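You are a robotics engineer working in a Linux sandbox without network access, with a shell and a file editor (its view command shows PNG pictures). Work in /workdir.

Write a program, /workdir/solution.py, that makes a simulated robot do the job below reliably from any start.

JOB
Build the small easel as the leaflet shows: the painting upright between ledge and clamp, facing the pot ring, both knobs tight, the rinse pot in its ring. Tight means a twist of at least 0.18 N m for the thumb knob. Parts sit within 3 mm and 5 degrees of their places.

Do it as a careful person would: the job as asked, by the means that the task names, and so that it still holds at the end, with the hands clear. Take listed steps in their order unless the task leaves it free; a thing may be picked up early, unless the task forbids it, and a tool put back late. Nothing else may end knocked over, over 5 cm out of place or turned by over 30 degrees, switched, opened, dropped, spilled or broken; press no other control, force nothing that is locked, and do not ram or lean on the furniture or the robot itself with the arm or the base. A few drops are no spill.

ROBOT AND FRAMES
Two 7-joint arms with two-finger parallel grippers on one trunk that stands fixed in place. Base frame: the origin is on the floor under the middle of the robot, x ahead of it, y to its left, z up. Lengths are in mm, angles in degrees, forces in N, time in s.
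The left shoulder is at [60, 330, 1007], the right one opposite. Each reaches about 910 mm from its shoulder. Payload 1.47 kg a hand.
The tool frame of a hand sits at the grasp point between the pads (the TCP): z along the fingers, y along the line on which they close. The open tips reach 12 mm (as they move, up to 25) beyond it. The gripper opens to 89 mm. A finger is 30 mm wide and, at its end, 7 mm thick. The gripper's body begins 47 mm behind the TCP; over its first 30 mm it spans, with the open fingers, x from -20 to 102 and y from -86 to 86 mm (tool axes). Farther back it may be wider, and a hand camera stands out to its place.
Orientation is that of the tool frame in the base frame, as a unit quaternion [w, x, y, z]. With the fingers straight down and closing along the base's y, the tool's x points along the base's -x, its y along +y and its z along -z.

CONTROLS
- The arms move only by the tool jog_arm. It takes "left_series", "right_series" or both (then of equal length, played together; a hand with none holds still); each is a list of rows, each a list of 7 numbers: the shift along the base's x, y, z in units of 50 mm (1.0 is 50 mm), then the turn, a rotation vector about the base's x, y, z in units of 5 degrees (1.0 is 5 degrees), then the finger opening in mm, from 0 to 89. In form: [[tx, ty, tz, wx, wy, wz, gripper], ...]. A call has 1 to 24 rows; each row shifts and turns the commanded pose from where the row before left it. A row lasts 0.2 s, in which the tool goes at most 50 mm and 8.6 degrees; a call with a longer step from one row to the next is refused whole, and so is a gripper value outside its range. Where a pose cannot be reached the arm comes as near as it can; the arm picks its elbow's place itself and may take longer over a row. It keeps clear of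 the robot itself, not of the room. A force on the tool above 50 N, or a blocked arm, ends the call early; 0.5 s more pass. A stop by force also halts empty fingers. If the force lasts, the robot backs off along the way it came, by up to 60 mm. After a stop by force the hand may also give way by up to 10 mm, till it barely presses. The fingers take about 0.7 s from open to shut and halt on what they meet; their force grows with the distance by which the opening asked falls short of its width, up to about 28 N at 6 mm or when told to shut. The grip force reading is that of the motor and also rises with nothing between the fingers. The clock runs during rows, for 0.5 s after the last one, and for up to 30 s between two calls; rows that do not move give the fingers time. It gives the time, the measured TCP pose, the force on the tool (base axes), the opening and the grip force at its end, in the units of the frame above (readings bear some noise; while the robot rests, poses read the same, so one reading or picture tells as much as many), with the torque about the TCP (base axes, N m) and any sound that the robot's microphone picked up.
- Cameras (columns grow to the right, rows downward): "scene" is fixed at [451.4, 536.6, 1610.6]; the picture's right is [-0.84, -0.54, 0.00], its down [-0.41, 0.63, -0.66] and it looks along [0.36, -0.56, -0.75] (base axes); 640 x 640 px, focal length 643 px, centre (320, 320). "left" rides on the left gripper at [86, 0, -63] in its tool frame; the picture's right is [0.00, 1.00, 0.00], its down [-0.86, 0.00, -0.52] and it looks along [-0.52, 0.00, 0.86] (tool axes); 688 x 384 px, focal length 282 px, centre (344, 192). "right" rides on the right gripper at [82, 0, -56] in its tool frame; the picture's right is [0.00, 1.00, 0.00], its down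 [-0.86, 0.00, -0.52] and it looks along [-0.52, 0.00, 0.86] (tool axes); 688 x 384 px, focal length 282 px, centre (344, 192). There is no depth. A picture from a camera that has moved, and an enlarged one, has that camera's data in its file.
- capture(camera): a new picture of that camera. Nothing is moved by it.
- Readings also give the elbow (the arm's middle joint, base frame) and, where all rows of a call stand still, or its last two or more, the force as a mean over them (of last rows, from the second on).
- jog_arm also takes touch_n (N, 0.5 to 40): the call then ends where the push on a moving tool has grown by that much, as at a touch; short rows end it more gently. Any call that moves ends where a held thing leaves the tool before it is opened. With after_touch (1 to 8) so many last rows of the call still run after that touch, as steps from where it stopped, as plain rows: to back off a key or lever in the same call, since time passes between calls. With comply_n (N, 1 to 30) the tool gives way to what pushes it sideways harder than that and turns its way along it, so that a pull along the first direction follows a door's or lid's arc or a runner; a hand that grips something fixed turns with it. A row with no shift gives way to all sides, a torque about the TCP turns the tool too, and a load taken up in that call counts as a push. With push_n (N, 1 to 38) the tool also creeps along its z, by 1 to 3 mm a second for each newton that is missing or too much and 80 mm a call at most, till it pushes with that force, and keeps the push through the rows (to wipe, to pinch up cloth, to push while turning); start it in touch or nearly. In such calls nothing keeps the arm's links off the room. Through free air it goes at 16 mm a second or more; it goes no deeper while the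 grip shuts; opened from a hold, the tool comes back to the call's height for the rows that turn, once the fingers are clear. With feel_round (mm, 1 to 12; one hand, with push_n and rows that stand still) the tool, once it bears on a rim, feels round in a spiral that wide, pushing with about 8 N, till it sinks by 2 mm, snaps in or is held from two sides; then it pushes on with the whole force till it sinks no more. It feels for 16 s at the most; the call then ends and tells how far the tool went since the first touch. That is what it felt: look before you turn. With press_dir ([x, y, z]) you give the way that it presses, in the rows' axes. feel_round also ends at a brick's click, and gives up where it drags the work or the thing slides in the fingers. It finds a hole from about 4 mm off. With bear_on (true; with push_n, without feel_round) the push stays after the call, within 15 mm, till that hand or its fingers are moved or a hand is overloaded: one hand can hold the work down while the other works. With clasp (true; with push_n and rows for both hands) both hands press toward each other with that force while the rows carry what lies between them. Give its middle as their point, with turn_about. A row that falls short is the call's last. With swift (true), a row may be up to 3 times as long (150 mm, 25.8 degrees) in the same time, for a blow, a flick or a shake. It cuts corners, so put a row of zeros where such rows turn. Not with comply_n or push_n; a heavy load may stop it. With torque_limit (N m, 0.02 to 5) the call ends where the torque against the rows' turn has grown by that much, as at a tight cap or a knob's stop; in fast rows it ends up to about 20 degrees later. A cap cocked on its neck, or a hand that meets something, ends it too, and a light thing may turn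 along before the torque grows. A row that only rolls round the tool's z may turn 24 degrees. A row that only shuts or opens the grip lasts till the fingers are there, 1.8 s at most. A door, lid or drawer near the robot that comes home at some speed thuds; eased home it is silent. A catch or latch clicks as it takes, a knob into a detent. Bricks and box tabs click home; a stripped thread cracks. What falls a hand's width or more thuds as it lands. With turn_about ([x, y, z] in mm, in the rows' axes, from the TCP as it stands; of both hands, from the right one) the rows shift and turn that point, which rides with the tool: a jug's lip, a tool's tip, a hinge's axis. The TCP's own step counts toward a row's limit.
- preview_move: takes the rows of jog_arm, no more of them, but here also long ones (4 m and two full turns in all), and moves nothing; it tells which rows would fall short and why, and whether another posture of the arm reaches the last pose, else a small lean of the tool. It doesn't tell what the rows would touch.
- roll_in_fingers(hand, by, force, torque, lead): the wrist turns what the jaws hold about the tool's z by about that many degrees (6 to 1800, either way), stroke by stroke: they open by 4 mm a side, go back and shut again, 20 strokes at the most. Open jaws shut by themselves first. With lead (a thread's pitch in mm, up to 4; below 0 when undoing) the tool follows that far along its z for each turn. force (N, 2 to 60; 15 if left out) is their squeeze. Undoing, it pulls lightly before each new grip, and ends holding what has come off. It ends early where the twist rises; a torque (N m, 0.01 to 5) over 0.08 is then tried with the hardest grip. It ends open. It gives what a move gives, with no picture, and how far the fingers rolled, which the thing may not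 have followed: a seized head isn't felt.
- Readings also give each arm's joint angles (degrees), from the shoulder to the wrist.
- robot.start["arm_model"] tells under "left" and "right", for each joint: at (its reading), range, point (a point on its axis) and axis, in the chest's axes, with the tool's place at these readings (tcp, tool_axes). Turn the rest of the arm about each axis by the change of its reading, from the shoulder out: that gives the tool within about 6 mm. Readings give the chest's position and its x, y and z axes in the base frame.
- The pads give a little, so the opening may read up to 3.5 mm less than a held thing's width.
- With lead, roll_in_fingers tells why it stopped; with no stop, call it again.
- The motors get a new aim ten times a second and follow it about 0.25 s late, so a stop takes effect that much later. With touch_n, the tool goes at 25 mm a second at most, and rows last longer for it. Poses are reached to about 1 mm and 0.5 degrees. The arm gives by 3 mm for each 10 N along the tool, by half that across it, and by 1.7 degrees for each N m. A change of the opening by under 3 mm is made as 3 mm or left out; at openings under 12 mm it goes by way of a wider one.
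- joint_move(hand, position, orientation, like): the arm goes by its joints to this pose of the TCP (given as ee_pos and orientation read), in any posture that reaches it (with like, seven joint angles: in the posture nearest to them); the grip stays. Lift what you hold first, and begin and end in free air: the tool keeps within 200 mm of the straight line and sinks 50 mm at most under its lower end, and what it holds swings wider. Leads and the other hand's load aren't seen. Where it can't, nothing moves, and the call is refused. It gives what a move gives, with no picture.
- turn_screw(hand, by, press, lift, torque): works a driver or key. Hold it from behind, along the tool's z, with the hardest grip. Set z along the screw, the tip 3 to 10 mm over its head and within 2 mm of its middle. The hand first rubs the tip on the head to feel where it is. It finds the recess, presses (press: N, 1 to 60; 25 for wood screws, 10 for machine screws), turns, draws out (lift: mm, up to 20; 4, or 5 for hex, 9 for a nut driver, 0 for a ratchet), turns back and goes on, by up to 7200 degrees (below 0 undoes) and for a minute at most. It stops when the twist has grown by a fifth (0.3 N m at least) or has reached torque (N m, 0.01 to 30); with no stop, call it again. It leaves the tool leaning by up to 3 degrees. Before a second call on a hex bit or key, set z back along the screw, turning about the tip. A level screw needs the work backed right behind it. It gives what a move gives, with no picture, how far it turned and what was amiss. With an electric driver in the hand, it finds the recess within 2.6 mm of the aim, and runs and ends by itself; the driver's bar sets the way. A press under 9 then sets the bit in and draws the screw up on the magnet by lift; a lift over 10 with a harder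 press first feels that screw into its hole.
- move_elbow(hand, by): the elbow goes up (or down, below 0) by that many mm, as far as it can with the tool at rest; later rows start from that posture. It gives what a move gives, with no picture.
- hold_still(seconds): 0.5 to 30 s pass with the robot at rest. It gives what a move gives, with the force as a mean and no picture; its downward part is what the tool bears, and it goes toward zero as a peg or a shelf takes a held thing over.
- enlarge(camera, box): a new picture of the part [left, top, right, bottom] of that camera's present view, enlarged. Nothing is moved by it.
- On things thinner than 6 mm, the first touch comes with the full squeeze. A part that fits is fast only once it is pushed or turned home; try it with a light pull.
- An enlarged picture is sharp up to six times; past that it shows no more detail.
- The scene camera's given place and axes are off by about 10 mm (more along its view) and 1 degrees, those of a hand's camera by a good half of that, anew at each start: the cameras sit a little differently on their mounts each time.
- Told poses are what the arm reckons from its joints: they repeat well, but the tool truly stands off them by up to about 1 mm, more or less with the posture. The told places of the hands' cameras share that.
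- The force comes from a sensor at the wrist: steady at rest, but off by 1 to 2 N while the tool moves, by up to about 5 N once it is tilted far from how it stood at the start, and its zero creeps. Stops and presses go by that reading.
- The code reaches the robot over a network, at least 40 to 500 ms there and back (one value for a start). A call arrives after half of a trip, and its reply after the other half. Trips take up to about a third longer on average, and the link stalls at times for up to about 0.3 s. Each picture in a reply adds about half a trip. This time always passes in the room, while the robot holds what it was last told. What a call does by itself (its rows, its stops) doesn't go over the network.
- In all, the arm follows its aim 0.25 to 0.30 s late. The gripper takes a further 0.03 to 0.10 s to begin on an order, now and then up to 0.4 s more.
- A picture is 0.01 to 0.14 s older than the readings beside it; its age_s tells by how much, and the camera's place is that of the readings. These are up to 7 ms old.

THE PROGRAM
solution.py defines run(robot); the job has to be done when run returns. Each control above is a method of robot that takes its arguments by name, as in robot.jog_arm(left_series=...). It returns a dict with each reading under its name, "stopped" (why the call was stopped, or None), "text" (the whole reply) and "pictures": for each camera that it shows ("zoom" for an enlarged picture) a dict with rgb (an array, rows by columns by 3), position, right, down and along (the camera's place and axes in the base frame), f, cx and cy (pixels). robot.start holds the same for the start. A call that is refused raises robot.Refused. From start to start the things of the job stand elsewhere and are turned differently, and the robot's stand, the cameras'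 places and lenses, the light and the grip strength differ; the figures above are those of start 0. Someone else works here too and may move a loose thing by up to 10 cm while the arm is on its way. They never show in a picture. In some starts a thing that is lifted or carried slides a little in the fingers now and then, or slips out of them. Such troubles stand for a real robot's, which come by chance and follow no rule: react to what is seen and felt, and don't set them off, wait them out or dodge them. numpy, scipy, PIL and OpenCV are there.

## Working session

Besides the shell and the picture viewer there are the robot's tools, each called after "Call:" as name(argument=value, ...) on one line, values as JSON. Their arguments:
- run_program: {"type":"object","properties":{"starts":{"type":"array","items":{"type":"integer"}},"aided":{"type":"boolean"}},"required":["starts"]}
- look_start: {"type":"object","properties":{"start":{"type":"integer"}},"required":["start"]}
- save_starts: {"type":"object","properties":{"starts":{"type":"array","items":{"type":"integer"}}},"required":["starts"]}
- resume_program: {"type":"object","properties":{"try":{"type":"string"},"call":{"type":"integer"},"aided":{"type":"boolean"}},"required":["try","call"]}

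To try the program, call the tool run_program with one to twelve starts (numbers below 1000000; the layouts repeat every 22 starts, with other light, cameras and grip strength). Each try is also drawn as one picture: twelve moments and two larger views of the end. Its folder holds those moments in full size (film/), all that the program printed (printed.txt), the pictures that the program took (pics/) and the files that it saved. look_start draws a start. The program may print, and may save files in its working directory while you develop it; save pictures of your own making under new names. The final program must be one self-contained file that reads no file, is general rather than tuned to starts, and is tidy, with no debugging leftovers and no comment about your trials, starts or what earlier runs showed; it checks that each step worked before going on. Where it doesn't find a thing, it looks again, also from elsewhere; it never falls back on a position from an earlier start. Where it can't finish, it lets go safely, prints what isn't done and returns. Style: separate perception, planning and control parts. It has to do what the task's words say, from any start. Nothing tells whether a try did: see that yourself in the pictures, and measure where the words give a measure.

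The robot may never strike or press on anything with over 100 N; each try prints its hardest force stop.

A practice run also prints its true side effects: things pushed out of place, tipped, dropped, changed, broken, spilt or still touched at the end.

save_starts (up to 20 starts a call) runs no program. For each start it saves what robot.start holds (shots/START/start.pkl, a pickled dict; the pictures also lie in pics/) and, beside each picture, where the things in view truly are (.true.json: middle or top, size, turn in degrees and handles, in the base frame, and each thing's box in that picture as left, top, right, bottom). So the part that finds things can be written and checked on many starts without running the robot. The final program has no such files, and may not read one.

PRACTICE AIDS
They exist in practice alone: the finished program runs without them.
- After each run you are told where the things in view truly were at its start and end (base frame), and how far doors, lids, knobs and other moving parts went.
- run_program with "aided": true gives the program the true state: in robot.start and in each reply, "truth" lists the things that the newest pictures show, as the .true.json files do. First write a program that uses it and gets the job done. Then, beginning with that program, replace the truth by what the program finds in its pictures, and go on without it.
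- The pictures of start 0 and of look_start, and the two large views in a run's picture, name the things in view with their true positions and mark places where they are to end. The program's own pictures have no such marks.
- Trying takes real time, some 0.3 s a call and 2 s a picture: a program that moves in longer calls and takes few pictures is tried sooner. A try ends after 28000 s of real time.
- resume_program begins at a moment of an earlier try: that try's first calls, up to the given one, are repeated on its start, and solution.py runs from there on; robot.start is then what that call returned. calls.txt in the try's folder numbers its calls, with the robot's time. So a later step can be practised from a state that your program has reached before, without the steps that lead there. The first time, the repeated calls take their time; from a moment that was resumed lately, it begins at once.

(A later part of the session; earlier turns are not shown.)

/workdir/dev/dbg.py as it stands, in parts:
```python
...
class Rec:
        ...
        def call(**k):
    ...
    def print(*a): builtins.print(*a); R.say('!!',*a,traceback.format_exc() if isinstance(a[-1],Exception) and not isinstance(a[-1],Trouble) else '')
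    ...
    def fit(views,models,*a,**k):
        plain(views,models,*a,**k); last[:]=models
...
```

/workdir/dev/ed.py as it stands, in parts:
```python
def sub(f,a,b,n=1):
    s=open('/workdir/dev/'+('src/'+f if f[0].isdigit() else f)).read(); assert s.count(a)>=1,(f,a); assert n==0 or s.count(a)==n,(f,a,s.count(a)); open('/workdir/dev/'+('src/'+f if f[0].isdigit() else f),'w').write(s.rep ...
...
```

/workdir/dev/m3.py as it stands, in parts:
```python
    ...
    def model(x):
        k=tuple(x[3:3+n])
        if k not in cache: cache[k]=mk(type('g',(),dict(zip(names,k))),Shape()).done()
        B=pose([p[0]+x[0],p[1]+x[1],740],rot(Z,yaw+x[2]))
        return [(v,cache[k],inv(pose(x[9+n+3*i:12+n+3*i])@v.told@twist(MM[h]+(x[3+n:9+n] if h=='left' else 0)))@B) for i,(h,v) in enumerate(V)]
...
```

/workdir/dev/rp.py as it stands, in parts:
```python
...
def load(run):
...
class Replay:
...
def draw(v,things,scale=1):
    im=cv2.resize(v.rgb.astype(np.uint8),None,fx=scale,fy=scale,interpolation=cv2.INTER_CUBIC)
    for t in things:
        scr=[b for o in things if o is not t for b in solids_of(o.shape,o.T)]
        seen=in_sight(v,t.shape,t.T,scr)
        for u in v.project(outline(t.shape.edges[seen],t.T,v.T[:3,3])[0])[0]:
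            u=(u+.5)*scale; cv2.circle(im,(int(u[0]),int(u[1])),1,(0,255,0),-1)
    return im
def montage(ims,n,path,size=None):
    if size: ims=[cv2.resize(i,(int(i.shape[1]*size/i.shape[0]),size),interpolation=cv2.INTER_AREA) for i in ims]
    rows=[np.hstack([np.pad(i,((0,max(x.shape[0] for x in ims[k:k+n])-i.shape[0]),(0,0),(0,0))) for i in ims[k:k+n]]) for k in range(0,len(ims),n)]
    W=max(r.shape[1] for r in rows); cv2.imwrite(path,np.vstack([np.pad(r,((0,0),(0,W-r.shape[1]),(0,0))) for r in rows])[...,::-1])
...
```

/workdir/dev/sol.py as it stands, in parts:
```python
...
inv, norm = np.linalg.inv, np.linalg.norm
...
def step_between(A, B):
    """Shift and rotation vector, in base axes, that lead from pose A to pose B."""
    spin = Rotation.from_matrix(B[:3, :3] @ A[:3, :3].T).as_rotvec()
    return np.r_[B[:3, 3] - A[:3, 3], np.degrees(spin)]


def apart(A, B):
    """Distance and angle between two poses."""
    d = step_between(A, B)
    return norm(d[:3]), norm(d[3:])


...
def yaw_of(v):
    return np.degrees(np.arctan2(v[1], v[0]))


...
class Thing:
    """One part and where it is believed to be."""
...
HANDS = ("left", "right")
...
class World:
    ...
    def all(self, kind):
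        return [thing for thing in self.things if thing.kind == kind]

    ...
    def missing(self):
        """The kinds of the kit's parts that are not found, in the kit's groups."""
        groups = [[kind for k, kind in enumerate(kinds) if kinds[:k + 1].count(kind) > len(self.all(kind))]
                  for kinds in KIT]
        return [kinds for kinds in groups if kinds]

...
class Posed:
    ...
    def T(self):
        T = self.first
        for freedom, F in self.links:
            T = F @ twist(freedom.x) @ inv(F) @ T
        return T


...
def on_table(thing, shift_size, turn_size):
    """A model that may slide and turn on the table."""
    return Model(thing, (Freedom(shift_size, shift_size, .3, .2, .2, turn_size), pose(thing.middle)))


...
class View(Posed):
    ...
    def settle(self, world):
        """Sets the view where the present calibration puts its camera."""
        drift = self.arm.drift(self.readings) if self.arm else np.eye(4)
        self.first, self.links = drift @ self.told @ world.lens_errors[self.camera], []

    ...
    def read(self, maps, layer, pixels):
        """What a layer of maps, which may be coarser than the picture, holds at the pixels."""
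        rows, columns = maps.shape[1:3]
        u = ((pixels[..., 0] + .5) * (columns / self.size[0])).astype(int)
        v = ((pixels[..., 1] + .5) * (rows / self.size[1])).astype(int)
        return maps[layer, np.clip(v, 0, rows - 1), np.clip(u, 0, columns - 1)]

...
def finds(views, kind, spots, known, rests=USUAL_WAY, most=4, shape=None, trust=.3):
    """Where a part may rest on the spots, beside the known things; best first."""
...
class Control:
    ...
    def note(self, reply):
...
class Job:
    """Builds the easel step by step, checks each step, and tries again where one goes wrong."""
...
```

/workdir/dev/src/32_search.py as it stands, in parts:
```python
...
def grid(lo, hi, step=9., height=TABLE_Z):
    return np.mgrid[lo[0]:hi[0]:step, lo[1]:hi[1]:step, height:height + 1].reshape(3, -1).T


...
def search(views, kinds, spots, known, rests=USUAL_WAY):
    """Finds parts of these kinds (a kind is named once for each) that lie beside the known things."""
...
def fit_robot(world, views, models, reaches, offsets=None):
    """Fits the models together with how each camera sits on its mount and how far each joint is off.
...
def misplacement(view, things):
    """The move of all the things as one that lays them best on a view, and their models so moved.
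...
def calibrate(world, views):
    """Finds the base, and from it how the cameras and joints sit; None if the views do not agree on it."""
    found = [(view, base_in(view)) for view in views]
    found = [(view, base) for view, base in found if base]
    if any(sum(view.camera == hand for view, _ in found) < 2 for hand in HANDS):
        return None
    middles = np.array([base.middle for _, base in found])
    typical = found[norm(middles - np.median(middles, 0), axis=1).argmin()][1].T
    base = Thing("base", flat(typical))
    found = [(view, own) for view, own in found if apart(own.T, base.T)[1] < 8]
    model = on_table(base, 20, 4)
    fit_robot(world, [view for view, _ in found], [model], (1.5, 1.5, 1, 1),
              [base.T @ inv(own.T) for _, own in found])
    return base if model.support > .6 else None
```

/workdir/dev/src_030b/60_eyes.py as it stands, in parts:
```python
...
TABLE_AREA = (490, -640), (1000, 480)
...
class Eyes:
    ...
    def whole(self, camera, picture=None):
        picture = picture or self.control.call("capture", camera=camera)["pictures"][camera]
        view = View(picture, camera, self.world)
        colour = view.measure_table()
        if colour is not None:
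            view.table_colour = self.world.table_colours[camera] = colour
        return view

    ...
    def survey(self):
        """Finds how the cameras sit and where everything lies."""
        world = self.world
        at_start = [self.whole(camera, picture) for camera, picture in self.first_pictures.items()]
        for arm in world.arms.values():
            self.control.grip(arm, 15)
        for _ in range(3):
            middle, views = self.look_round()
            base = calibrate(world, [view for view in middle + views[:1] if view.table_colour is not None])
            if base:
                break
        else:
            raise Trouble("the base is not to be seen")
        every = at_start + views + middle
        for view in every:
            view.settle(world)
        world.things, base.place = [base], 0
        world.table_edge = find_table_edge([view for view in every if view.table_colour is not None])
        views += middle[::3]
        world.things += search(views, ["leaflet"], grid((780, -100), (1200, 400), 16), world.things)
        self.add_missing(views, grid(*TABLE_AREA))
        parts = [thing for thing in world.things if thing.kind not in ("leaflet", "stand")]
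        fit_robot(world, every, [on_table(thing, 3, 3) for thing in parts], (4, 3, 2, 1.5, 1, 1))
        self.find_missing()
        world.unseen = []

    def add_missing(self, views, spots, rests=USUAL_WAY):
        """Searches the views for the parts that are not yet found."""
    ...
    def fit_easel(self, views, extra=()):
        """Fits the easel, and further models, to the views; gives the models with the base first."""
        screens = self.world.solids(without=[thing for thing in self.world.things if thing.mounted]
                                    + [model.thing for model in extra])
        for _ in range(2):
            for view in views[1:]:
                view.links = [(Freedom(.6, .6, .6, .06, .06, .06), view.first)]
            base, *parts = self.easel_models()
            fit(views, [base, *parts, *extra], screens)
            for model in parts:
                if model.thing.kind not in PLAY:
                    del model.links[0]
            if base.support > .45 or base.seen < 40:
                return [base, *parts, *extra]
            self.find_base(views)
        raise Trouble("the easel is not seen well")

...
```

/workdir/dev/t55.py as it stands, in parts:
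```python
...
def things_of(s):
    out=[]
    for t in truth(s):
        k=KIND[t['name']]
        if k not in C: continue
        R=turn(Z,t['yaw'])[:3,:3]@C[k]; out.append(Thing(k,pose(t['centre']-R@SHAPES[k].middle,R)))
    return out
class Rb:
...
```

Call:
save_starts(starts=[1000,1001,1002,1003,1004,1005,1006,1007,1008,1009,1010,1011,1012,1013,1014,1015,1016,1017,1018,1019])

```text
shots/1000: start.pkl, pics/000_scene.true.json, pics/000_right.true.json, pics/000_left.true.json
shots/1001: start.pkl, pics/000_scene.true.json, pics/000_right.true.json, pics/000_left.true.json
shots/1002: start.pkl, pics/000_scene.true.json, pics/000_right.true.json, pics/000_left.true.json
shots/1003: start.pkl, pics/000_scene.true.json, pics/000_right.true.json, pics/000_left.true.json
shots/1004: start.pkl, pics/000_scene.true.json, pics/000_right.true.json, pics/000_left.true.json
shots/1005: start.pkl, pics/000_scene.true.json, pics/000_right.true.json, pics/000_left.true.json
shots/1006: start.pkl, pics/000_scene.true.json, pics/000_right.true.json, pics/000_left.true.json
shots/1007: start.pkl, pics/000_scene.true.json, pics/000_right.true.json, pics/000_left.true.json
shots/1008: start.pkl, pics/000_scene.true.json, pics/000_right.true.json, pics/000_left.true.json
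shots/1009: start.pkl, pics/000_scene.true.json, pics/000_right.true.json, pics/000_left.true.json
shots/1010: start.pkl, pics/000_scene.true.json, pics/000_right.true.json, pics/000_left.true.json
shots/1011: start.pkl, pics/000_scene.true.json, pics/000_right.true.json, pics/000_left.true.json
shots/1012: start.pkl, pics/000_scene.true.json, pics/000_right.true.json, pics/000_left.true.json
shots/1013: start.pkl, pics/000_scene.true.json, pics/000_right.true.json, pics/000_left.true.json
shots/1014: start.pkl, pics/000_scene.true.json, pics/000_right.true.json, pics/000_left.true.json
shots/1015: start.pkl, pics/000_scene.true.json, pics/000_right.true.json, pics/000_left.true.json
shots/1016: start.pkl, pics/000_scene.true.json, pics/000_right.true.json, pics/000_left.true.json
shots/1017: start.pkl, pics/000_scene.true.json, pics/000_right.true.json, pics/000_left.true.json
shots/1018: start.pkl, pics/000_scene.true.json, pics/000_right.true.json, pics/000_left.true.json
shots/1019: start.pkl, pics/000_scene.true.json, pics/000_right.true.json, pics/000_left.true.json
```

```bash
cd /workdir/dev; export OMP_NUM_THREADS=1 OPENBLAS_NUM_THREADS=1; cat > /tmp/e.py <<'E'
from ed import *
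sub('32_search.py','''    if any(sum(view.camera == hand for view, _ in found) < 2 for hand in HANDS):
        return None
''','''    cameras = [view.camera for view, _ in found]
    if "scene" not in cameras or min(map(cameras.count, HANDS)) < 2:
        return None
''')
sub('32_search.py','''    return base if model.support > .6 else None
''','''    return base if model.support > .6 else None


def recalibrate(world, views):
    """Improves the calibration, and the poses of the parts, with all the parts that are found."""
    parts = [thing for thing in world.things if thing.kind not in ("leaflet", "stand")]
    scene = next(view for view in views if not view.arm)
    world.lens_errors["scene"] = inv(misplacement(scene, parts)[0] @ scene.told) @ scene.T
    for view in views:
        view.settle(world)
    fit_robot(world, views, [on_table(thing, 3, 3) for thing in parts], (4, 3, 2, 1.5, 1, 1))
''')
sub('60_eyes.py','''        world.things += search(views, ["leaflet"], grid((780, -100), (1200, 400), 16), world.things)
        self.add_missing(views, grid(*TABLE_AREA))
        parts = [thing for thing in world.things if thing.kind not in ("leaflet", "stand")]
        fit_robot(world, every, [on_table(thing, 3, 3) for thing in parts], (4, 3, 2, 1.5, 1, 1))
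''','''        for _ in range(2):
            if not world.all("leaflet"):
                world.things += search(views, ["leaflet"], grid((780, -100), (1200, 400), 16), world.things)
            if world.missing():
                self.add_missing(views, grid(*TABLE_AREA))
                recalibrate(world, every)
''')
E
PYTHONPATH=. python3 /tmp/e.py; ./build.sh dbg.py
cat > t49.py <<'E'
# survey replay: joint errors, time, memory
import rp,sys,resource,os
from rp import *
np.set_printoptions(precision=1)
mem=lambda: resource.getrusage(0).ru_maxrss//1024
for run in sys.argv[1:]:
    rec=load(run); R=Replay(rec,0); j=Job(R); e=j.eyes; W=j.world; m0=mem()
    def travel(arm,goal):
        while rec[0][R.n+1][0]=='joint_move': j.control.call('joint_move')
        return True
    j.control.travel=travel; e.find_missing=lambda: None
    t=time.process_time()
    try: e.survey()
    except AssertionError as x: print(run,'replay differs',x); continue
    t=time.process_time()-t
    st=[x for x in rec[1] if x[1]=='place_base'][0][3]
    R.n=0; j.control.note(R.start); v=e.whole('scene',e.first_pictures['scene']); ms=[on_table(Thing(x.kind,x.T),.01,.01) for x in W.things]; fit([v],ms,reaches=(1,))
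    print(run,'cpu %.0f mem %d'%(t,mem()),'missing',W.missing(),'leaflet',len(W.all('leaflet')),'scene',step_between(np.eye(4),W.lens_errors['scene']),'was',step_between(np.eye(4),st['world']['lens_errors']['scene']),'sup %.2f'%(sum(m.support*m.seen for m in ms)/sum(m.seen for m in ms)))
    print('   ',' '.join('%s %.1f/%.0f'%(t.kind[:3],*min([apart(t.T@S,T) for k,T,p in st['things'] if k==t.kind for S in t.shape.same] or [(99,99)])) for t in W.things),flush=True)
E
(python3 t55.py $(seq 1000 1019) > /tmp/t55.txt 2>&1 &) ; python3 t49.py $(ls ../runs | grep -E "^030"); cat /tmp/t55.txt
```

```text
2773 ../solution.py
030_start67 cpu 58 mem 329 missing [] leaflet 1 scene [ -5.4   9.1 -18.   -0.2   0.    0.9] was [ -5.4   9.1 -17.9  -0.2   0.    0.9] sup 0.86
    bas 0.1/0 lea 0.1/0 cla 0.1/0 led 0.1/0 pai 0.1/0 sta 0.0/0 rai 0.1/0 mas 0.1/0 pot 0.1/0 mas 0.1/0 spa 0.1/0 kno 0.1/0 kno 0.1/10 spa 0.1/0
030_start73 cpu 55 mem 342 missing [] leaflet 1 scene [  4.4 -10.5  18.9   0.6   0.5   1. ] was [  4.4 -10.5  18.9   0.6   0.5   1. ] sup 0.92
    bas 0.0/0 lea 0.1/0 cla 0.0/0 led 0.0/0 pai 0.0/0 sta 0.0/0 rai 0.0/0 mas 0.0/0 pot 0.0/0 mas 0.0/0 spa 0.0/0 kno 0.0/10 spa 0.0/0 kno 0.0/3
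030_start75 cpu 57 mem 357 missing [] leaflet 1 scene [ 7.9  2.6  5.   0.6  0.1 -0.1] was [ 7.9  2.6  5.   0.6  0.1 -0.1] sup 0.84
    bas 0.0/0 lea 0.1/0 cla 0.0/0 led 0.0/0 pai 0.0/0 sta 0.0/0 mas 0.0/0 pot 0.0/0 rai 0.0/0 mas 0.0/0 spa 0.0/0 kno 0.0/0 kno 0.0/10 spa 0.0/0
030_start76 cpu 56 mem 367 missing [] leaflet 1 scene [ 2.6 -5.1 -6.9 -0.2  0.2 -0.8] was [ 2.6 -5.1 -6.9 -0.2  0.2 -0.8] sup 0.91
    bas 0.0/0 lea 0.0/0 cla 0.0/0 led 0.0/0 pai 0.0/0 sta 0.0/0 mas 0.0/0 pot 0.0/0 rai 0.0/0 mas 0.0/0 spa 0.0/0 kno 0.0/0 spa 0.0/0 kno 0.0/0
030_start77 cpu 56 mem 367 missing [] leaflet 1 scene [-3.3 -1.6 -9.3 -0.2  1.  -0.5] was [-3.3 -1.7 -9.3 -0.3  1.  -0.6] sup 0.92
    bas 0.0/0 lea 0.0/0 led 0.0/0 cla 0.0/0 pai 0.0/0 sta 0.0/0 mas 0.0/0 rai 0.0/0 pot 0.0/0 mas 0.0/0 spa 0.0/0 kno 0.0/0 spa 0.0/0 kno 0.0/0
030_start78 cpu 58 mem 367 missing [] leaflet 1 scene [ -8.2  -3.6 -17.2   0.6  -0.5  -0.2] was [-25.  -22.5 -10.8  -0.2   0.3  -0.5] sup 0.90
    bas 0.2/0 lea 99.0/99 cla 0.3/0 led 0.3/0 pai 2.6/1 sta 1.6/1 mas 0.3/0 pot 0.4/5 rai 0.4/0 mas 0.2/0 spa 0.4/1 kno 0.6/9 spa 5.5/3 kno 0.2/5
030_start79 cpu 52 mem 368 missing [] leaflet 1 scene [ 0.7 -4.2  4.4  1.2 -0.7 -0.2] was [ 0.7 -4.2  4.5  1.2 -0.7 -0.2] sup 0.90
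    bas 0.0/0 lea 0.0/0 cla 0.0/0 led 0.0/0 pai 0.0/0 sta 0.0/0 mas 0.0/0 pot 0.0/6 rai 0.0/0 mas 0.0/0 spa 0.0/0 kno 0.0/1 spa 0.0/0 kno 0.1/4
030_start80 cpu 56 mem 368 missing [] leaflet 1 scene [-0.8 -2.9 -3.6  0.8  0.   0.5] was [-0.8 -2.8 -3.7  0.8  0.   0.5] sup 0.91
    bas 0.0/0 lea 0.1/0 cla 0.0/0 led 0.0/0 pai 0.0/0 sta 0.0/0 mas 0.0/0 rai 0.0/0 pot 0.0/0 mas 0.0/0 spa 0.1/0 kno 0.1/4 spa 0.0/0 kno 0.1/3
1000 base [-1.5 -1.9 15.2 -0.5 -0.6  0.2] 0.84 all [-3.2 -9.4  9.3 -0.9 -0.4  0. ] 0.88 cpu 0.9 0.8
1001 base [ 7.1  8.5  1.5  0.5  0.1 -0.5] 0.86 all [ 3.7  3.7 -2.9  0.2  0.3 -0.2] 0.90 cpu 0.8 0.7
1002 base [14.7 15.2 -7.6  0.8 -0.3  0.1] 0.80 all [  2.5   5.8 -12.8   0.3   0.4   0. ] 0.88 cpu 0.9 0.8
1003 base [12.2  0.9 -8.7  0.6 -0.1  0. ] 0.86 all [ 7.3 -2.5 -8.4  0.5  0.1  0.4] 0.94 cpu 0.9 0.8
1004 base [ -1.5 -15.6   0.1  -0.7  -0.2  -0. ] 0.83 all [ -7.3 -11.9   3.6  -0.5   0.2   0.2] 0.91 cpu 0.9 0.8
1005 base [ -3.   -5.1 -17.4   0.   -0.3  -0.5] 0.86 all [-11.   -2.8 -15.5   0.1   0.   -0.1] 0.92 cpu 0.8 0.8
1006 base [ -4.7  -9.3 -15.   -0.7  -0.9  -0.6] 0.85 all [-15.7  -7.  -12.   -0.6  -0.4  -0.6] 0.91 cpu 0.8 0.8
1007 base [-3.4 16.  -0.   0.   1.   0.3] 0.80 all [ -1.1  -1.2 -13.2  -0.9   0.8   0.5] 0.92 cpu 0.8 0.8
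1008 no base base
1009 base [ 7.4 -5.   6.  -0.9  0.5 -0.6] 0.83 all [ 2.5 -0.9  7.8 -0.6  0.8 -0.6] 0.87 cpu 0.8 0.8
1010 base [-3.9  1.8 -8.3  0.1  1.3  1. ] 0.90 all [-4.5  1.3 -5.1  0.1  1.3  1. ] 0.88 cpu 0.8 0.8
1011 base [  3.4   3.9 -28.2  -0.4   0.2  -0. ] 0.95 all [  2.7   7.7 -25.7  -0.2   0.2   0.2] 0.95 cpu 0.8 0.8
1012 base [16.6  7.5  2.7 -0.7 -1.2 -0.6] 0.87 all [ 7.7  9.5  2.3 -0.6 -0.7 -0.5] 0.90 cpu 0.9 0.8
1013 base [  8.9  -5.5 -17.4  -0.5   0.3   1. ] 0.89 all [  4.8  -2.2 -13.4  -0.3   0.5   0.8] 0.89 cpu 0.9 0.7
1014 base [16.3 -3.7  2.9  1.  -0.7 -0.1] 0.90 all [15.7  0.9  5.5  1.2 -0.6 -0.1] 0.90 cpu 0.8 0.7
1015 base [ -3.2 -11.5  -5.1   0.   -0.1   0.1] 0.93 all [ -3.7 -12.8  -3.9  -0.1  -0.1  -0.2] 0.94 cpu 0.8 0.7
1016 base [ 10.5   7.9 -11.1  -0.3  -0.2  -0.7] 0.91 all [  1.1   3.3 -13.3  -0.5   0.3  -0.8] 0.92 cpu 0.8 0.7
1017 base [ 4.2  6.3 -2.2 -0.6 -0.2 -0.8] 0.89 all [ 1.4  3.3 -2.2 -0.7 -0.  -0.6] 0.91 cpu 0.8 0.7
1018 base [ 6.2  3.  -5.4 -0.2  0.4  0.4] 0.89 all [ 4.9  3.9 -2.1 -0.2  0.5  0.2] 0.89 cpu 0.7 0.7
1019 base [-2.1 -3.6  5.5  0.3  1.2 -0.8] 0.92 all [-0.7 -5.6  4.4  0.2  1.1 -0.8] 0.93 cpu 0.8 0.7
```

```bash
cd /workdir/dev; export OMP_NUM_THREADS=1 OPENBLAS_NUM_THREADS=1; sed -n '1,/^for s in/p' t55.py | head -n -1 > t55h.py; cat > t56.py <<'E'
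exec(open('t55h.py').read())
s=sys.argv[1]
j=Job(Rb(pickle.load(open(f'../shots/{s}/start.pkl','rb')))); v=j.eyes.whole('scene',j.eyes.first_pictures['scene']); ts=things_of(s)
print(v.table_colour, ts[0].middle)
fs=finds([v], "base", grid((540, -330), (900, 160), 12), [], most=2)
for f in fs:
    m,=misplacement(v,[f.thing])[1]; print(f.quality,f.weight,f.thing.middle,yaw_of(f.thing.T[:,0]),m.support,m.seen)
print(yaw_of(ts[0].T[:,0]))
montage([draw(v,[fs[0].thing],1.5),draw(v,ts,1.5)],2,'/tmp/a.png')
E
python3 t56.py 1008
```

```text
[162. 122.  86.] [702. -94. 769.]
0.817 0.1393333333333333 [ 709.4 -111.7  768.7] -110.21758933773917 1.0 76
0.3972556018259951 0.025520973528807233 [693.  -73.3 768.7] -14.178964165752049 0.65662247 71
-109.99999999999999
```

View /tmp/a.png

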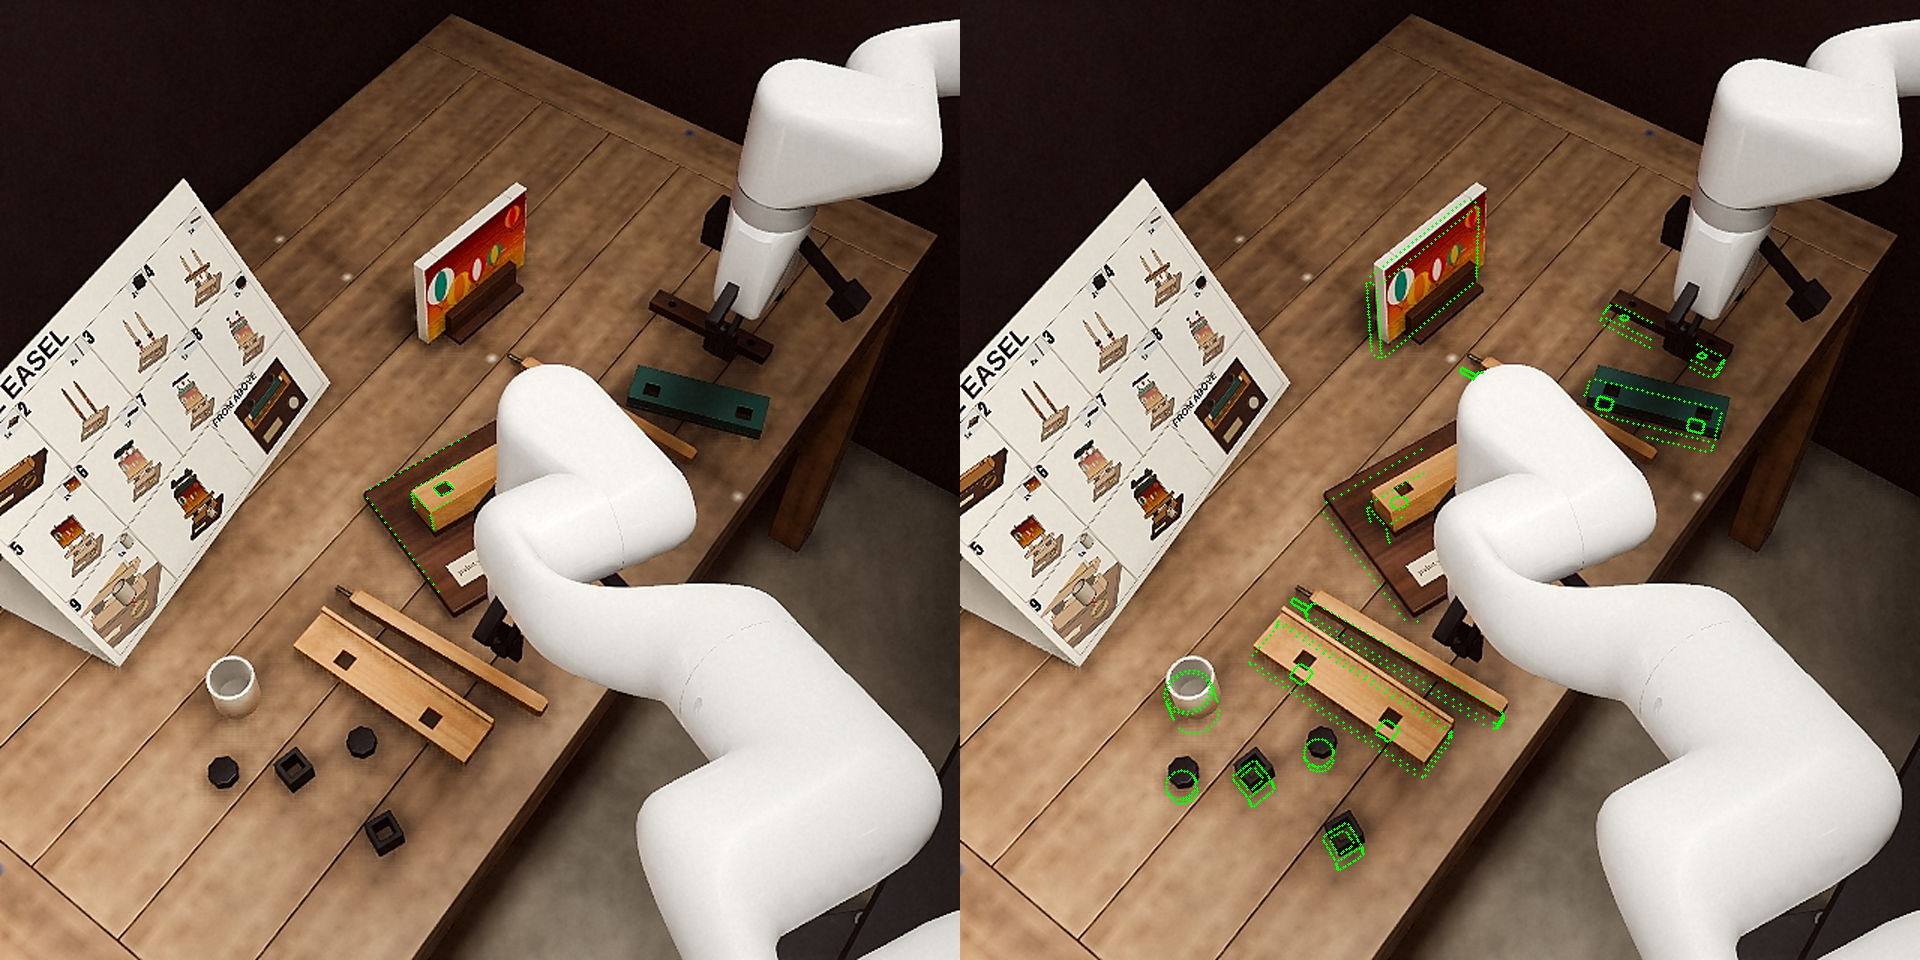

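```bash
cd /workdir/dev; cat src/20_robot.py src/45_ways.py src/50_control.py
```

```text
# ======================================================================================
# Robot model: kinematics and the room that an arm takes up
# ======================================================================================
HANDS = ("left", "right")
OTHER = dict(left="right", right="left")
JOINT_LOW = np.array([-175, -116, -175, -3, -175, -42, -175.])
JOINT_HIGH = np.array([175, 118, 175, 181, 175, 178, 175.])
EASY_LOW = np.array([-100, -42, -90, 40, -150, -70, -150.])      # postures that are preferred
EASY_HIGH = np.array([100, 85, 90, 145, 150, 105, 150.])
LINKS = np.array([[0, 0, 0], [0, 0, 293], [52.5, 0, 0], [-77.5, 0, 342.5], [0, 0, 0],
                  [-76, 0, 97], [0, 0, 149.8]])
LINK_BALLS = np.array([     # joint, place in its frame, radius; the links bow to one side
    [1, 0, 0, 0, 70], [1, 0, 30, 100, 70], [1, 0, 0, 215, 68], [3, 0, -15, 0, 66], [3, 0, 75, 0, 54],
    [3, -25, 85, 55, 42], [3, -55, 65, 115, 42], [3, -77, -5, 105, 52], [3, -77, 10, 160, 52],
    [4, 0, 0, -135, 52], [4, 0, 50, -90, 38], [4, 0, 70, -45, 34], [4, 0, 50, 0, 50],
    [5, 0, -22, 0, 54], [5, -60, 0, 0, 52]])
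TOOL_AXES = np.diag([-1., -1, 1])
FULL_GAP = 89.


def about(axis, radians):
    """Rotation matrices about the y (1) or z (2) axis."""
    i, j = (axis + 1) % 3, (axis + 2) % 3
    R = np.zeros(np.shape(radians) + (3, 3))
    R[..., i, i] = R[..., j, j] = np.cos(radians)
    R[..., j, i] = np.sin(radians)
    R[..., i, j] = -R[..., j, i]
    R[..., axis, axis] = 1
    return R


def finger_tip(gap):
    """How far the finger tips reach beyond the TCP at this opening."""
    return np.sqrt(55. ** 2 - (gap / 2 - 9) ** 2) - 30


def finger_boxes(gap):
    tip, y = finger_tip(gap), gap / 2
    return [box((-x, side * y0, z0), (x, side * y1, z1)) for side in (-1, 1)
            for x, y0, y1, z0, z1 in ((16, y, y + 7, tip - 42, tip),
                                      (10, y + 7, y + 14, tip - 42, tip - 9),
                                      (16, y + 2, y + 24, -55, tip - 40),
                                      (8, y + 20, max(y + 44, 60), -85, tip - 50))]


class Arm:
    """One arm with its hand and camera: its model and its last known state."""

    def __init__(self, name, model, chest, lens):
        self.name = name
        self.shoulder = np.add(chest, model["point"][0])
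        self.sense = np.sign(model["axis"][0][2])    # the arms are mirror images
        self.told_lens = lens       # camera pose in the tool frame, as told
        self.lens_error = np.eye(4)
        self.joint_errors = np.zeros(7)     # how far the joints truly stand off their readings
        self.told = None            # the joint angles and the tool pose as last read
        self.q = self.T = self.force = None
        self.gap = FULL_GAP
        self.held = self.in_hand = self.held_gap = None     # a thing, its pose in the tool frame

    @property
    def lens(self):
        return self.told_lens @ self.lens_error

    def drift(self, readings):
        """The move that takes the hand from its told pose to its true one at these joint readings."""
        told, true = self.forward(np.array([readings, readings + self.joint_errors]))[0]
        return true @ inv(told)

    def stand_at(self, readings, told_pose):
        self.told = readings, told_pose
        self.q, self.T = readings + self.joint_errors, self.drift(readings) @ told_pose

    def lost_hold(self):
        """Whether the fingers have shut past the width of what they held."""
        return self.held is not None and self.gap < self.held_gap - 4

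    def forward(self, q):
        """Tool poses, and the joints' points and frames, for joint angles (..., 7)."""
        q = np.radians(q)
        R, p = np.eye(3), np.broadcast_to(self.shoulder, q.shape[:-1] + (3,))
        points, frames = [], []
        for j in range(7):
            R = R @ (about(1, q[..., j]) if j % 2 else about(2, self.sense * q[..., j]))
            points.append(p)
            frames.append(R)
            p = p + R @ LINKS[j]
        T = np.zeros(q.shape[:-1] + (4, 4))
        T[..., :3, :3], T[..., :3, 3], T[..., 3, 3] = R @ TOOL_AXES, p, 1
        return T, np.stack(points, -2), np.stack(frames, -3)

    def joint_axes(self, frames):
        """The joints' axes (..., 7, 3) from their frames."""
        return np.where(np.arange(7)[:, None] % 2, frames[..., 1], self.sense * frames[..., 2])

    def inverse(self, T):
        """Postures that reach the tool pose T, one set for each angle of the last joint."""
        q7 = np.radians(np.arange(-170, 171, 2.5))
        R6 = T[:3, :3] @ TOOL_AXES @ about(2, -self.sense * q7)
        reach = T[:3, 3] - R6 @ (LINKS[5] + LINKS[6]) - self.shoulder
        upper, fore = LINKS[1] + LINKS[2], LINKS[3]
        bend = ((reach ** 2).sum(1) - upper @ upper - fore @ fore) / (2 * norm(upper) * norm(fore))
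        ok = np.abs(bend) < 1
        q7, R6, reach = q7[ok], R6[ok], reach[ok]
        q4 = np.arccos(bend[ok]) + np.arctan2(upper[0], upper[2]) - np.arctan2(fore[0], fore[2])
        in6 = np.einsum("nij,ni->nj", R6, reach)
        lean = (about(1, -q4) @ upper + fore)[:, 2] / np.hypot(in6[:, 0], in6[:, 2])
        found = []
        for wrist, shoulder in itertools.product((1, -1), repeat=2):
            q6 = np.arctan2(-in6[:, 0], in6[:, 2]) + wrist * np.arccos(np.clip(lean, -1, 1))
            R5 = R6 @ about(1, -q6)
            in5 = np.einsum("nij,ni->nj", R5, reach)
            q5 = np.arctan2(in5[:, 1], -in5[:, 0])
            R3 = R5 @ about(2, -q5) @ about(1, -q4)
            q1 = np.arctan2(shoulder * R3[:, 1, 2], shoulder * R3[:, 0, 2])
            q2 = shoulder * np.arccos(np.clip(R3[:, 2, 2], -1, 1))
            q3 = np.arctan2(shoulder * R3[:, 2, 1], -shoulder * R3[:, 2, 0])
            s = self.sense
            q = np.degrees(np.stack([s * q1, q2, s * q3, q4, s * q5, q6, q7], 1))
            q[:, 5] = (q[:, 5] + 180) % 360 - 180
            found.append(q[(np.abs(lean) <= 1) & ((q > JOINT_LOW) & (q < JOINT_HIGH)).all(1)])
        return np.concatenate(found)

    def follow(self, q, goal, rounds=4):
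        """Moves postures (n, 7) by the least change to a nearby pose; also tells which arrive."""
        for k in range(rounds + 1):
            T, points, frames = self.forward(q)
            D = goal[:3, :3] @ T[:, :3, :3].transpose(0, 2, 1)
            spin = (D - D.transpose(0, 2, 1))[:, (2, 0, 1), (1, 2, 0)] / 2
            error = np.c_[(goal[:3, 3] - T[:, :3, 3]) / 300, spin]
            if k == rounds:
                return q, norm(error, axis=1) < .004
            axes = self.joint_axes(frames)
            J = np.concatenate([np.cross(axes, T[:, None, :3, 3] - points) / 300, axes], 2)
            gain = np.linalg.solve(J.transpose(0, 2, 1) @ J + 1e-3 * np.eye(6), error[..., None])
            q = q + np.degrees(J @ gain)[..., 0]

    def hand_balls(self, gap):
        """Balls (x, y, z, radius) that cover the hand, in the tool frame."""
        tip, y = finger_tip(gap), gap / 2
        balls = []
        for s in (-1, 1):
            balls += [(x, s * (y + 3.5), tip - z, 3.5)
                      for x in (-12.5, -4, 4, 12.5) for z in (3.5, 12, 22, 34)]
            balls += [(x, s * (y + 8), tip - z, 6) for x in (-5, 5) for z in (15, 26)]
            balls += [(0, s * (y + 14), tip - 46, 16), (0, s * (y + 28), tip - 62, 14),
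                      (0, s * max(y + 30, 46), -68, 13), (0, s * 26, -70, 25),
                      (0, s * 20, -98, 31), (0, s * 12, -130, 39), (0, s * 12, -168, 42)]
            balls += [(13 * s, v, -57, 10) for v in (-40, -20, 0, 20, 40)]
            balls += [(-42, 7 * s, z, 14) for z in (-94, -112)]
        camera = apply(self.lens, (0, 0, -20))
        balls += [(*camera, 22), (0, 0, -205, 46), (0, 0, -240, 52)]
        balls += [(*(camera + t * (np.array([35, 0, -125]) - camera)), 9) for t in (.4, .6, .8)]
        return np.array(balls, float)

    def link_balls(self, q):
        """Balls (..., n, 4) that cover the arm from the shoulder to the wrist."""
        _, points, frames = self.forward(q)
        joint, offset = LINK_BALLS[:, 0].astype(int), LINK_BALLS[:, 1:4] * [1, -self.sense, 1]
        centres = points[..., joint, :] + (frames[..., joint, :, :] @ offset[..., None])[..., 0]
        radii = np.broadcast_to(LINK_BALLS[:, 4:], centres.shape[:-1] + (1,))
        return np.concatenate([centres, radii], -1)

    def load_balls(self):
        """The hand and what it holds, in the tool frame."""
        hand = self.hand_balls(self.gap)
        return np.vstack([hand, carried(self.in_hand, self.held.shape.balls)]) if self.held else hand

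    def balls(self):
        """The arm, its hand and what it holds, where they now are."""
        return np.vstack([self.link_balls(self.q), carried(self.T, self.load_balls())])



    def room(self, arm, q):
        """The least gap that an arm and its load have in the postures q (n, 7)."""
        hand = carried(arm.forward(q)[0], arm.load_balls())
        balls = np.concatenate([arm.link_balls(q)[:, 3:], hand], 1)
        other = self.world.arms[OTHER[arm.name]].balls()
        return np.minimum(clearance(balls, self.world.boxes()),
                          gap_between(balls[:, balls[0, :, 3] > 7], other[other[:, 3] > 7]) - 15)

    def via_postures(self, arm, ends, extra):
        """Postures to pass through: round both ends, along the tool's straight line, and by chance."""
        found = []
        for q in ends:
            T = arm.forward(q)[0]
            inward = unit((arm.shoulder - T[:3, 3]) * [1, 1, 0])
            for v in (Z, Z + inward, inward + Z / 3, -T[:3, 2]):
                at = np.array([q])
                for distance in (40, 80, 130, 190, 260):
                    at, arrived = arm.follow(at, moved(T, unit(v) * distance))
                    if not arrived[0]:
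                        break
                    found.append(at[0])
            found += [q + np.array([0, -lift, 0, bend, 0, wrist, 0])
                      for lift in (15, 30, 45) for bend in (-10, 15) for wrist in (0, lift - bend)]
        mix = self.chance.uniform(0, 1, (extra, 1)) + self.chance.normal(0, .25, (extra, 7))
        found += list(ends[0] + (ends[1] - ends[0]) * mix + self.chance.normal(0, 16, (extra, 7))
                      + [0, -8, 0, 0, 0, 0, 0])
        A, B = arm.forward(np.array(ends))[0]
        marks = [(t, Z * lift) for t in (.2, .35, .5, .65, .8) for lift in (10, 50, 110, 190)]
        marks += [(t, self.chance.uniform((-200, -200, 0), (100, 200, 0)) + Z * self.chance.exponential(90))
                  for t in self.chance.uniform(0, 1, extra)]
        for t, aside in marks:
            q = arm.inverse(moved(blend(A, B, t), aside))
            found += list(q[np.argsort(norm(q - ends[0] - (ends[1] - ends[0]) * t, axis=1))[:1]])
        q = np.array(found)
        q = q[((q > JOINT_LOW + 5) & (q < JOINT_HIGH - 5)).all(1) & (q[:, 5] < 118)
              & (q[:, 3] > 32) & (q[:, 3] < 150) & ~self.barred(arm, q)]
        return q[self.room(arm, q) > 15]

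    def leg_cost(self, arm, a, b, margin):
        """What a straight move in the joints costs beyond its length; infinite if it is not free."""
        for spacing in (9, 1.5):
            t = np.linspace(0, 1, int(np.abs(b - a).max() / spacing) + 3)[:, None]
            q = a + (b - a) * t
            T = arm.forward(q)[0]
            p, room = T[:, :3, 3], self.room(arm, q)
            wanted = np.minimum(margin, np.minimum(room[0] - 2 + .15 * norm(p - p[0], axis=1),
                                                   room[-1] - 2 + .15 * norm(p - p[-1], axis=1)))
            if ((room < wanted).any() or p[:, 2].min() < min(p[0, 2], p[-1, 2]) - 40
                    or norm(p - p[0] - (p[-1] - p[0]) * t, axis=1).max() > 180
                    or self.barred(arm, q[np.abs(q - a).max(1) > 15]).any()):
                return np.inf
        cost = 2 * max(0, 30 - np.percentile(room, 30))
        if arm.held:    # should it slip, it is to land on the table, and from no great height
            load = (T @ arm.in_hand @ np.r_[arm.held.shape.middle, 1])[:, :3]
            outside = np.maximum(0, self.world.table_edge + 60 + (load[:, 2] - TABLE_Z) / 6 - load[:, 0])
            cost += outside.mean() * np.abs(b - a).max() / 15 + outside.max() / 2
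            cost += .5 * max(0, load[:, 2].max() - max(load[0, 2], load[-1, 2]))
            cost += 3 * max(0, 10 - q[:, 5].min())
            if arm.held.kind in LEVEL:
                cost += 300 * max(0, .9 - (T @ arm.in_hand)[:, 2, 2].min())
        return cost

    def way(self, arm, goal):
        """Postures that lead from where the arm is to the goal by free straight moves, or None."""
        for extra, margin in ((20, 22), (60, 18), (160, 12)):
            q = np.vstack([arm.q, goal, self.via_postures(arm, [arm.q, goal], extra)])
            weights = 45 + norm((q[:, None] - q) * [1, 1, .8, .8, .5, .5, .3], axis=-1)
            checked = np.eye(len(q), dtype=bool)
            while True:
                spent = (checked.sum() - len(q)) / (2 * (250 + 5 * extra))
                guessed = np.where(checked, weights, weights * (1 + 3 * spent) if spent < 1 else np.inf)
                before = dijkstra(np.where(np.isfinite(guessed), guessed, 0), indices=0,
                                  return_predecessors=True)[1]
                if before[1] < 0:
                    break
                nodes = [1]
                while nodes[0]:
                    nodes.insert(0, before[nodes[0]])
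                legs = [(i, j) for i, j in zip(nodes, nodes[1:]) if not checked[i, j]]
                if not legs:
                    return q[nodes[1:]]
                for i, j in legs:
                    weights[i, j] = weights[j, i] = weights[i, j] + self.leg_cost(arm, q[i], q[j], margin)
                    checked[i, j] = checked[j, i] = True
        return None

    def escape(self, arm):
        """The shift that best takes a hand away from what is close round it, or None if it is free."""
        boxes, balls, back = self.world.boxes(), arm.load_balls(), -arm.T[:3, 2]
        if clearance(carried(arm.T, balls), boxes) > 15:
            return None

        def worth(v):
            poses = moved(arm.T, np.outer((.2, .45, .7, 1), v))
            gaps = clearance(carried(poses, balls), boxes)
            return gaps[-1] + 10 * np.minimum(gaps, 0).sum() - min(stretch_cost(arm, poses[-1]), 200)
        return max(60 * unit([back, back + Z, Z, unit(back * [1, 1, 0]) + Z / 2]), key=worth)

    def aiming(self, arm, target, toward, distance, roll=0., dip=20.):
        """The tool pose whose camera sees the target from that side, `dip` off the tool's axis."""
        z = -unit(toward)
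        up = Z if abs(z[2]) < .97 else unit((target - arm.shoulder) * [1, 1, 0])
        R = (frame((0, 0, 0), np.cross(z, up), z) @ turn(Z, roll) @ turn(Y, dip))[:3, :3]
        return pose(target - z * distance - R @ arm.lens[:3, 3], R)

    def route_balls(self, arm, route, gap=FULL_GAP):
        """Balls that cover an arm all along a route."""
        balls = np.concatenate([arm.link_balls(route.postures),
                                carried(route.poses, arm.hand_balls(gap))], 1).reshape(-1, 4)
        return balls[balls[:, 3] > 7]

    def lookout(self, arm, target, worth, distances=(300,), avoid=None, elevations=(20, 35, 50, 70)):
        """The best posture from which the arm's camera sees the target.

        `worth` rates a camera pose; the arm keeps off the balls `avoid`.
        """
        poses = np.array([self.aiming(arm, target, heading(azimuth) + Z * np.tan(np.radians(elevation)),
                                      distance, roll, dip)
                          for azimuth in range(0, 360, 20) for elevation in elevations
                          for distance in distances
                          for roll, dip in ((0, 25), (-50, 25), (50, 25), (0, 10))])
        cost, hand = stretch_cost(arm, poses), arm.load_balls()
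        poses, cost = poses[cost < 2], cost[cost < 2]
        balls = carried(poses, hand[hand[:, 3] > 7])
        free = clearance(balls, self.world.boxes()) > 40
        if avoid is not None:
            free &= gap_between(balls, avoid) > 45
        rated = sorted(((c / 2 - worth(T @ arm.lens), k) for k, (T, c) in enumerate(zip(poses, cost))
                        if free[k]))
        best = (np.inf, None)
        for guess, k in rated[:60]:
            if guess > best[0] - .2:
                break
            found = self.chain(arm, [poses[k]], near=arm.q)
            if found and guess + found[1] / 2 < best[0]:
                links = arm.link_balls(found[0][0])
                if avoid is None or gap_between(links, avoid) > 35:
                    best = (guess + found[1] / 2, found[0][0])
        return best[1]

    def watching(self, move):
        """The posture in which the other arm best sees a move's end and is out of its way; or None."""
        arm, seat = move.arm, move.seat
        target, T = entry_of(move.thing, seat), move.place.poses[0]
        hand = np.vstack([carried(T, arm.hand_balls(move.grasp.width)),
                          arm.link_balls(move.place.postures[0])])
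        boxes = self.world.solids(without=[move.thing])
        points = target + np.array(list(itertools.product((-25, 0, 25), repeat=3)))
        own = unit(apply(T @ arm.lens, (0, 0, 0)) - target)

        def worth(C):
            v = unit(C[:3, 3] - target)
            return (4 * (1 - hidden(points, C[:3, 3], boxes, hand).mean())
                    + 1.5 * norm(np.cross(v, own)) - 1.5 * abs(v[2] - .45))
        avoid = np.vstack([self.route_balls(arm, move.place), arm.balls()]
                          + ([self.route_balls(arm, move.pick)] if move.pick else [])
                          + ([np.r_[apply(T, Z * -95), 115]] if seat.straight else []))
        return self.lookout(self.world.arms[OTHER[arm.name]], target, worth, (280, 350), avoid)

    def working_places(self, base):
        """Free places for the base, best first, from which both arms reach all along the masts."""
        others = [thing for thing in self.world.things if thing is not base]
        boxes = [b for thing in others for b in thing.boxes()]
        handles = np.array([np.r_[thing.middle, 8 if thing.shape.radius > 60 else 20]
                            for thing in others if not thing.mounted])
        rim = apply(shift(z=8), [(x, y, 0) for x in np.linspace(-120, 120, 25) for y in (-92, 92)]
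                    + [(x, y, 0) for x in (-120, -60, 0, 60, 120) for y in np.linspace(-92, 92, 19)])
        rated = []
        for x, y, yaw in itertools.product(range(575, 636, 10), range(-140, -39, 6), range(0, 31, 5)):
            T = shift(x, y, TABLE_Z) @ turn(Z, yaw)
            edge = apply(T, rim)
            room = box_distances(edge, boxes).min()
            elbow_room = (box_distances(handles[:, :3], base.boxes(T)).min(1) - handles[:, 3]).min()
            overhang = self.world.table_edge - edge[:, 0].min()
            far_knob = T @ MAST_FRAME @ shift(MAST_X, 4, MAST_TIP + 25) @ turn(X, 179)
            cost = (3 * min(stretch_cost(arm, far_knob) for arm in self.world.arms.values())
                    + ((x - 600) / 15) ** 2 + ((y + 75) / 25) ** 2 + ((yaw - 23) / 8) ** 2
                    + (max(0, 16 - room) / 4) ** 2 + (max(0, 36 - elbow_room) / 5) ** 2
                    + (max(0, overhang - 10) / 12) ** 2)
            if room > 6 and np.isfinite(cost):
                rated.append((cost, T))
        return [T for _, T in sorted(rated, key=lambda place: place[0])]


# ======================================================================================
# Control
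# ======================================================================================
REST = np.array([-10, -20, 0, 125, 0, 50, 0.])      # a posture above and short of the table
PARKED = np.array([-30, -10, 0, 140, 60, 70, 0.])   # one low at the side, facing the work


class Refusal(Trouble):
    """The robot would not take an order."""


def tool_pose(reply, hand):
    w, x, y, z = reply[hand + "_orientation"]
    return pose(reply[hand + "_ee_pos"], Rotation.from_quat([x, y, z, w]).as_matrix())


class Control:
    """Sends orders to the robot and keeps the world's arms up to date."""

    def __init__(self, robot):
        self.robot, start = robot, robot.start
        self.world = World({
            hand: Arm(hand, start["arm_model"][hand], start["chest position"],
                      inv(tool_pose(start, hand)) @ camera_pose(start["pictures"][hand]))
            for hand in HANDS})
        self.planner = Planner(self.world)
        self.asked_gap = dict.fromkeys(HANDS, FULL_GAP)
        self.note(start)

    def note(self, reply):
        for hand, arm in self.world.arms.items():
            if hand + "_ee_pos" in reply:
                arm.stand_at(np.array(reply[hand + "_joint angles"]), tool_pose(reply, hand))
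                arm.gap = float(np.clip(reply[hand + "_finger_gap"], 0, FULL_GAP))
                arm.force = np.array(reply[hand + "_wrist_force"])
                if arm.held:
                    arm.held.T = arm.T @ arm.in_hand

    def call(self, name, **arguments):
        try:
            reply = getattr(self.robot, name)(**arguments)
        except self.robot.Refused as refusal:
            raise Refusal(f"{name} refused: {refusal}") from None
        self.note(reply)
        for arm in self.world.arms.values():
            if arm.lost_hold():
                raise Trouble(f"the {arm.held.kind} slipped out of the {arm.name} hand")
        return reply

    def go(self, arm, goal, room=None):
        """Moves an arm through free air to a posture; the other arm makes way where it must.

        `room` is balls that cover what the arm needs there.
        """
        other = self.world.arms[OTHER[arm.name]]
        if room is None:
            room = np.vstack([arm.link_balls(goal), carried(arm.forward(goal)[0], arm.load_balls())])
        if gap_between(other.balls(), room) < 25:
            self.travel(other, REST)
        if not (self.travel(arm, goal) or self.travel(other, REST) and self.travel(arm, goal)):
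            raise Trouble(f"no free way for the {arm.name} arm")

    def travel(self, arm, goal):
        """Follows a free way to a posture; tells whether there was one."""
        for _ in range(4):
            way = [] if np.abs(goal - arm.q).max() < 1 else self.planner.way(arm, goal)
            if way is None:
                break
            if all(self.swing(arm, q) for q in way):
                return True
            if max(apart(arm.T, arm.forward(goal)[0])) < 3 and np.abs(goal - arm.q).max() < 30:
                return True     # the robot chose a posture of its own, close to the one asked
            if self.planner.barred(arm, goal):
                break
        return False

    def swing(self, arm, q):
        """Moves straight in the joints, by halves if it is refused; tells whether the arm got there."""
        readings = q - arm.joint_errors
        T = arm.forward(readings)[0]
        x, y, z, w = Rotation.from_matrix(T[:3, :3]).as_quat()
        try:
            reply = self.call("joint_move", hand=arm.name, position=T[:3, 3].tolist(),
                              orientation=[w, x, y, z], like=readings.tolist())
        except Refusal:
            if np.abs(q - arm.q).max() > 30:
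                return self.swing(arm, (arm.q + q) / 2) and self.swing(arm, q)
            self.planner.bar(arm, q)
            return False
        if reply["stopped"]:
            raise Trouble(f"the {arm.name} arm was stopped: {reply['stopped']}")
        return np.abs(arm.q - q).max() < 15

    def rows(self, arm, rows, **options):
        """Plays rows of (shift, turn, opening); tells why they were cut short, if they were."""
        for k in range(0, len(rows), 24):
            series = (np.array(rows[k:k + 24]) / [50, 50, 50, 5, 5, 5, 1]).tolist()
            reply = self.call("jog_arm", **{arm.name + "_series": series}, **options)
            if reply["stopped"]:
                return reply["stopped"]
        return None

    def glide(self, arm, *poses, pace=20., gap=None, **options):
        """Moves the tool along straight lines through the poses, `pace` mm to a row."""
        if gap is not None:
            self.asked_gap[arm.name] = float(np.clip(gap, 0, FULL_GAP))
        rows = []
        for A, B in zip((arm.T,) + poses, poses):
            step = step_between(A, B)
            n = int(max(norm(step[:3]) / pace, norm(step[3:]) / min(pace / 2, 7))) + 1
            rows += [np.r_[step / n, self.asked_gap[arm.name]]] * n
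        return self.rows(arm, rows, **options)

    def grip(self, arm, gap):
        self.asked_gap[arm.name] = float(np.clip(gap, 0, FULL_GAP))
        self.rows(arm, [np.r_[np.zeros(6), self.asked_gap[arm.name]]])

    def close_on(self, arm, thing, grasp):
        """Shuts the fingers on a part; they centre and square it. Tells whether they hold it."""
        off = step_between(np.eye(4), inv(thing.T @ grasp.T) @ arm.T) * [1, 0, 1, 0, 1, 0]
        self.grip(arm, 0)
        if not -(9 if thing.kind == "painting" else 3.5) < arm.gap - grasp.width < 3:
            return False
        arm.held, arm.held_gap, arm.in_hand = thing, arm.gap, inv(grasp.T @ twist(off))
        thing.T, thing.place = arm.T @ arm.in_hand, None
        return True

    def release(self, arm, gap):
        arm.held = None
        self.grip(arm, gap)
```

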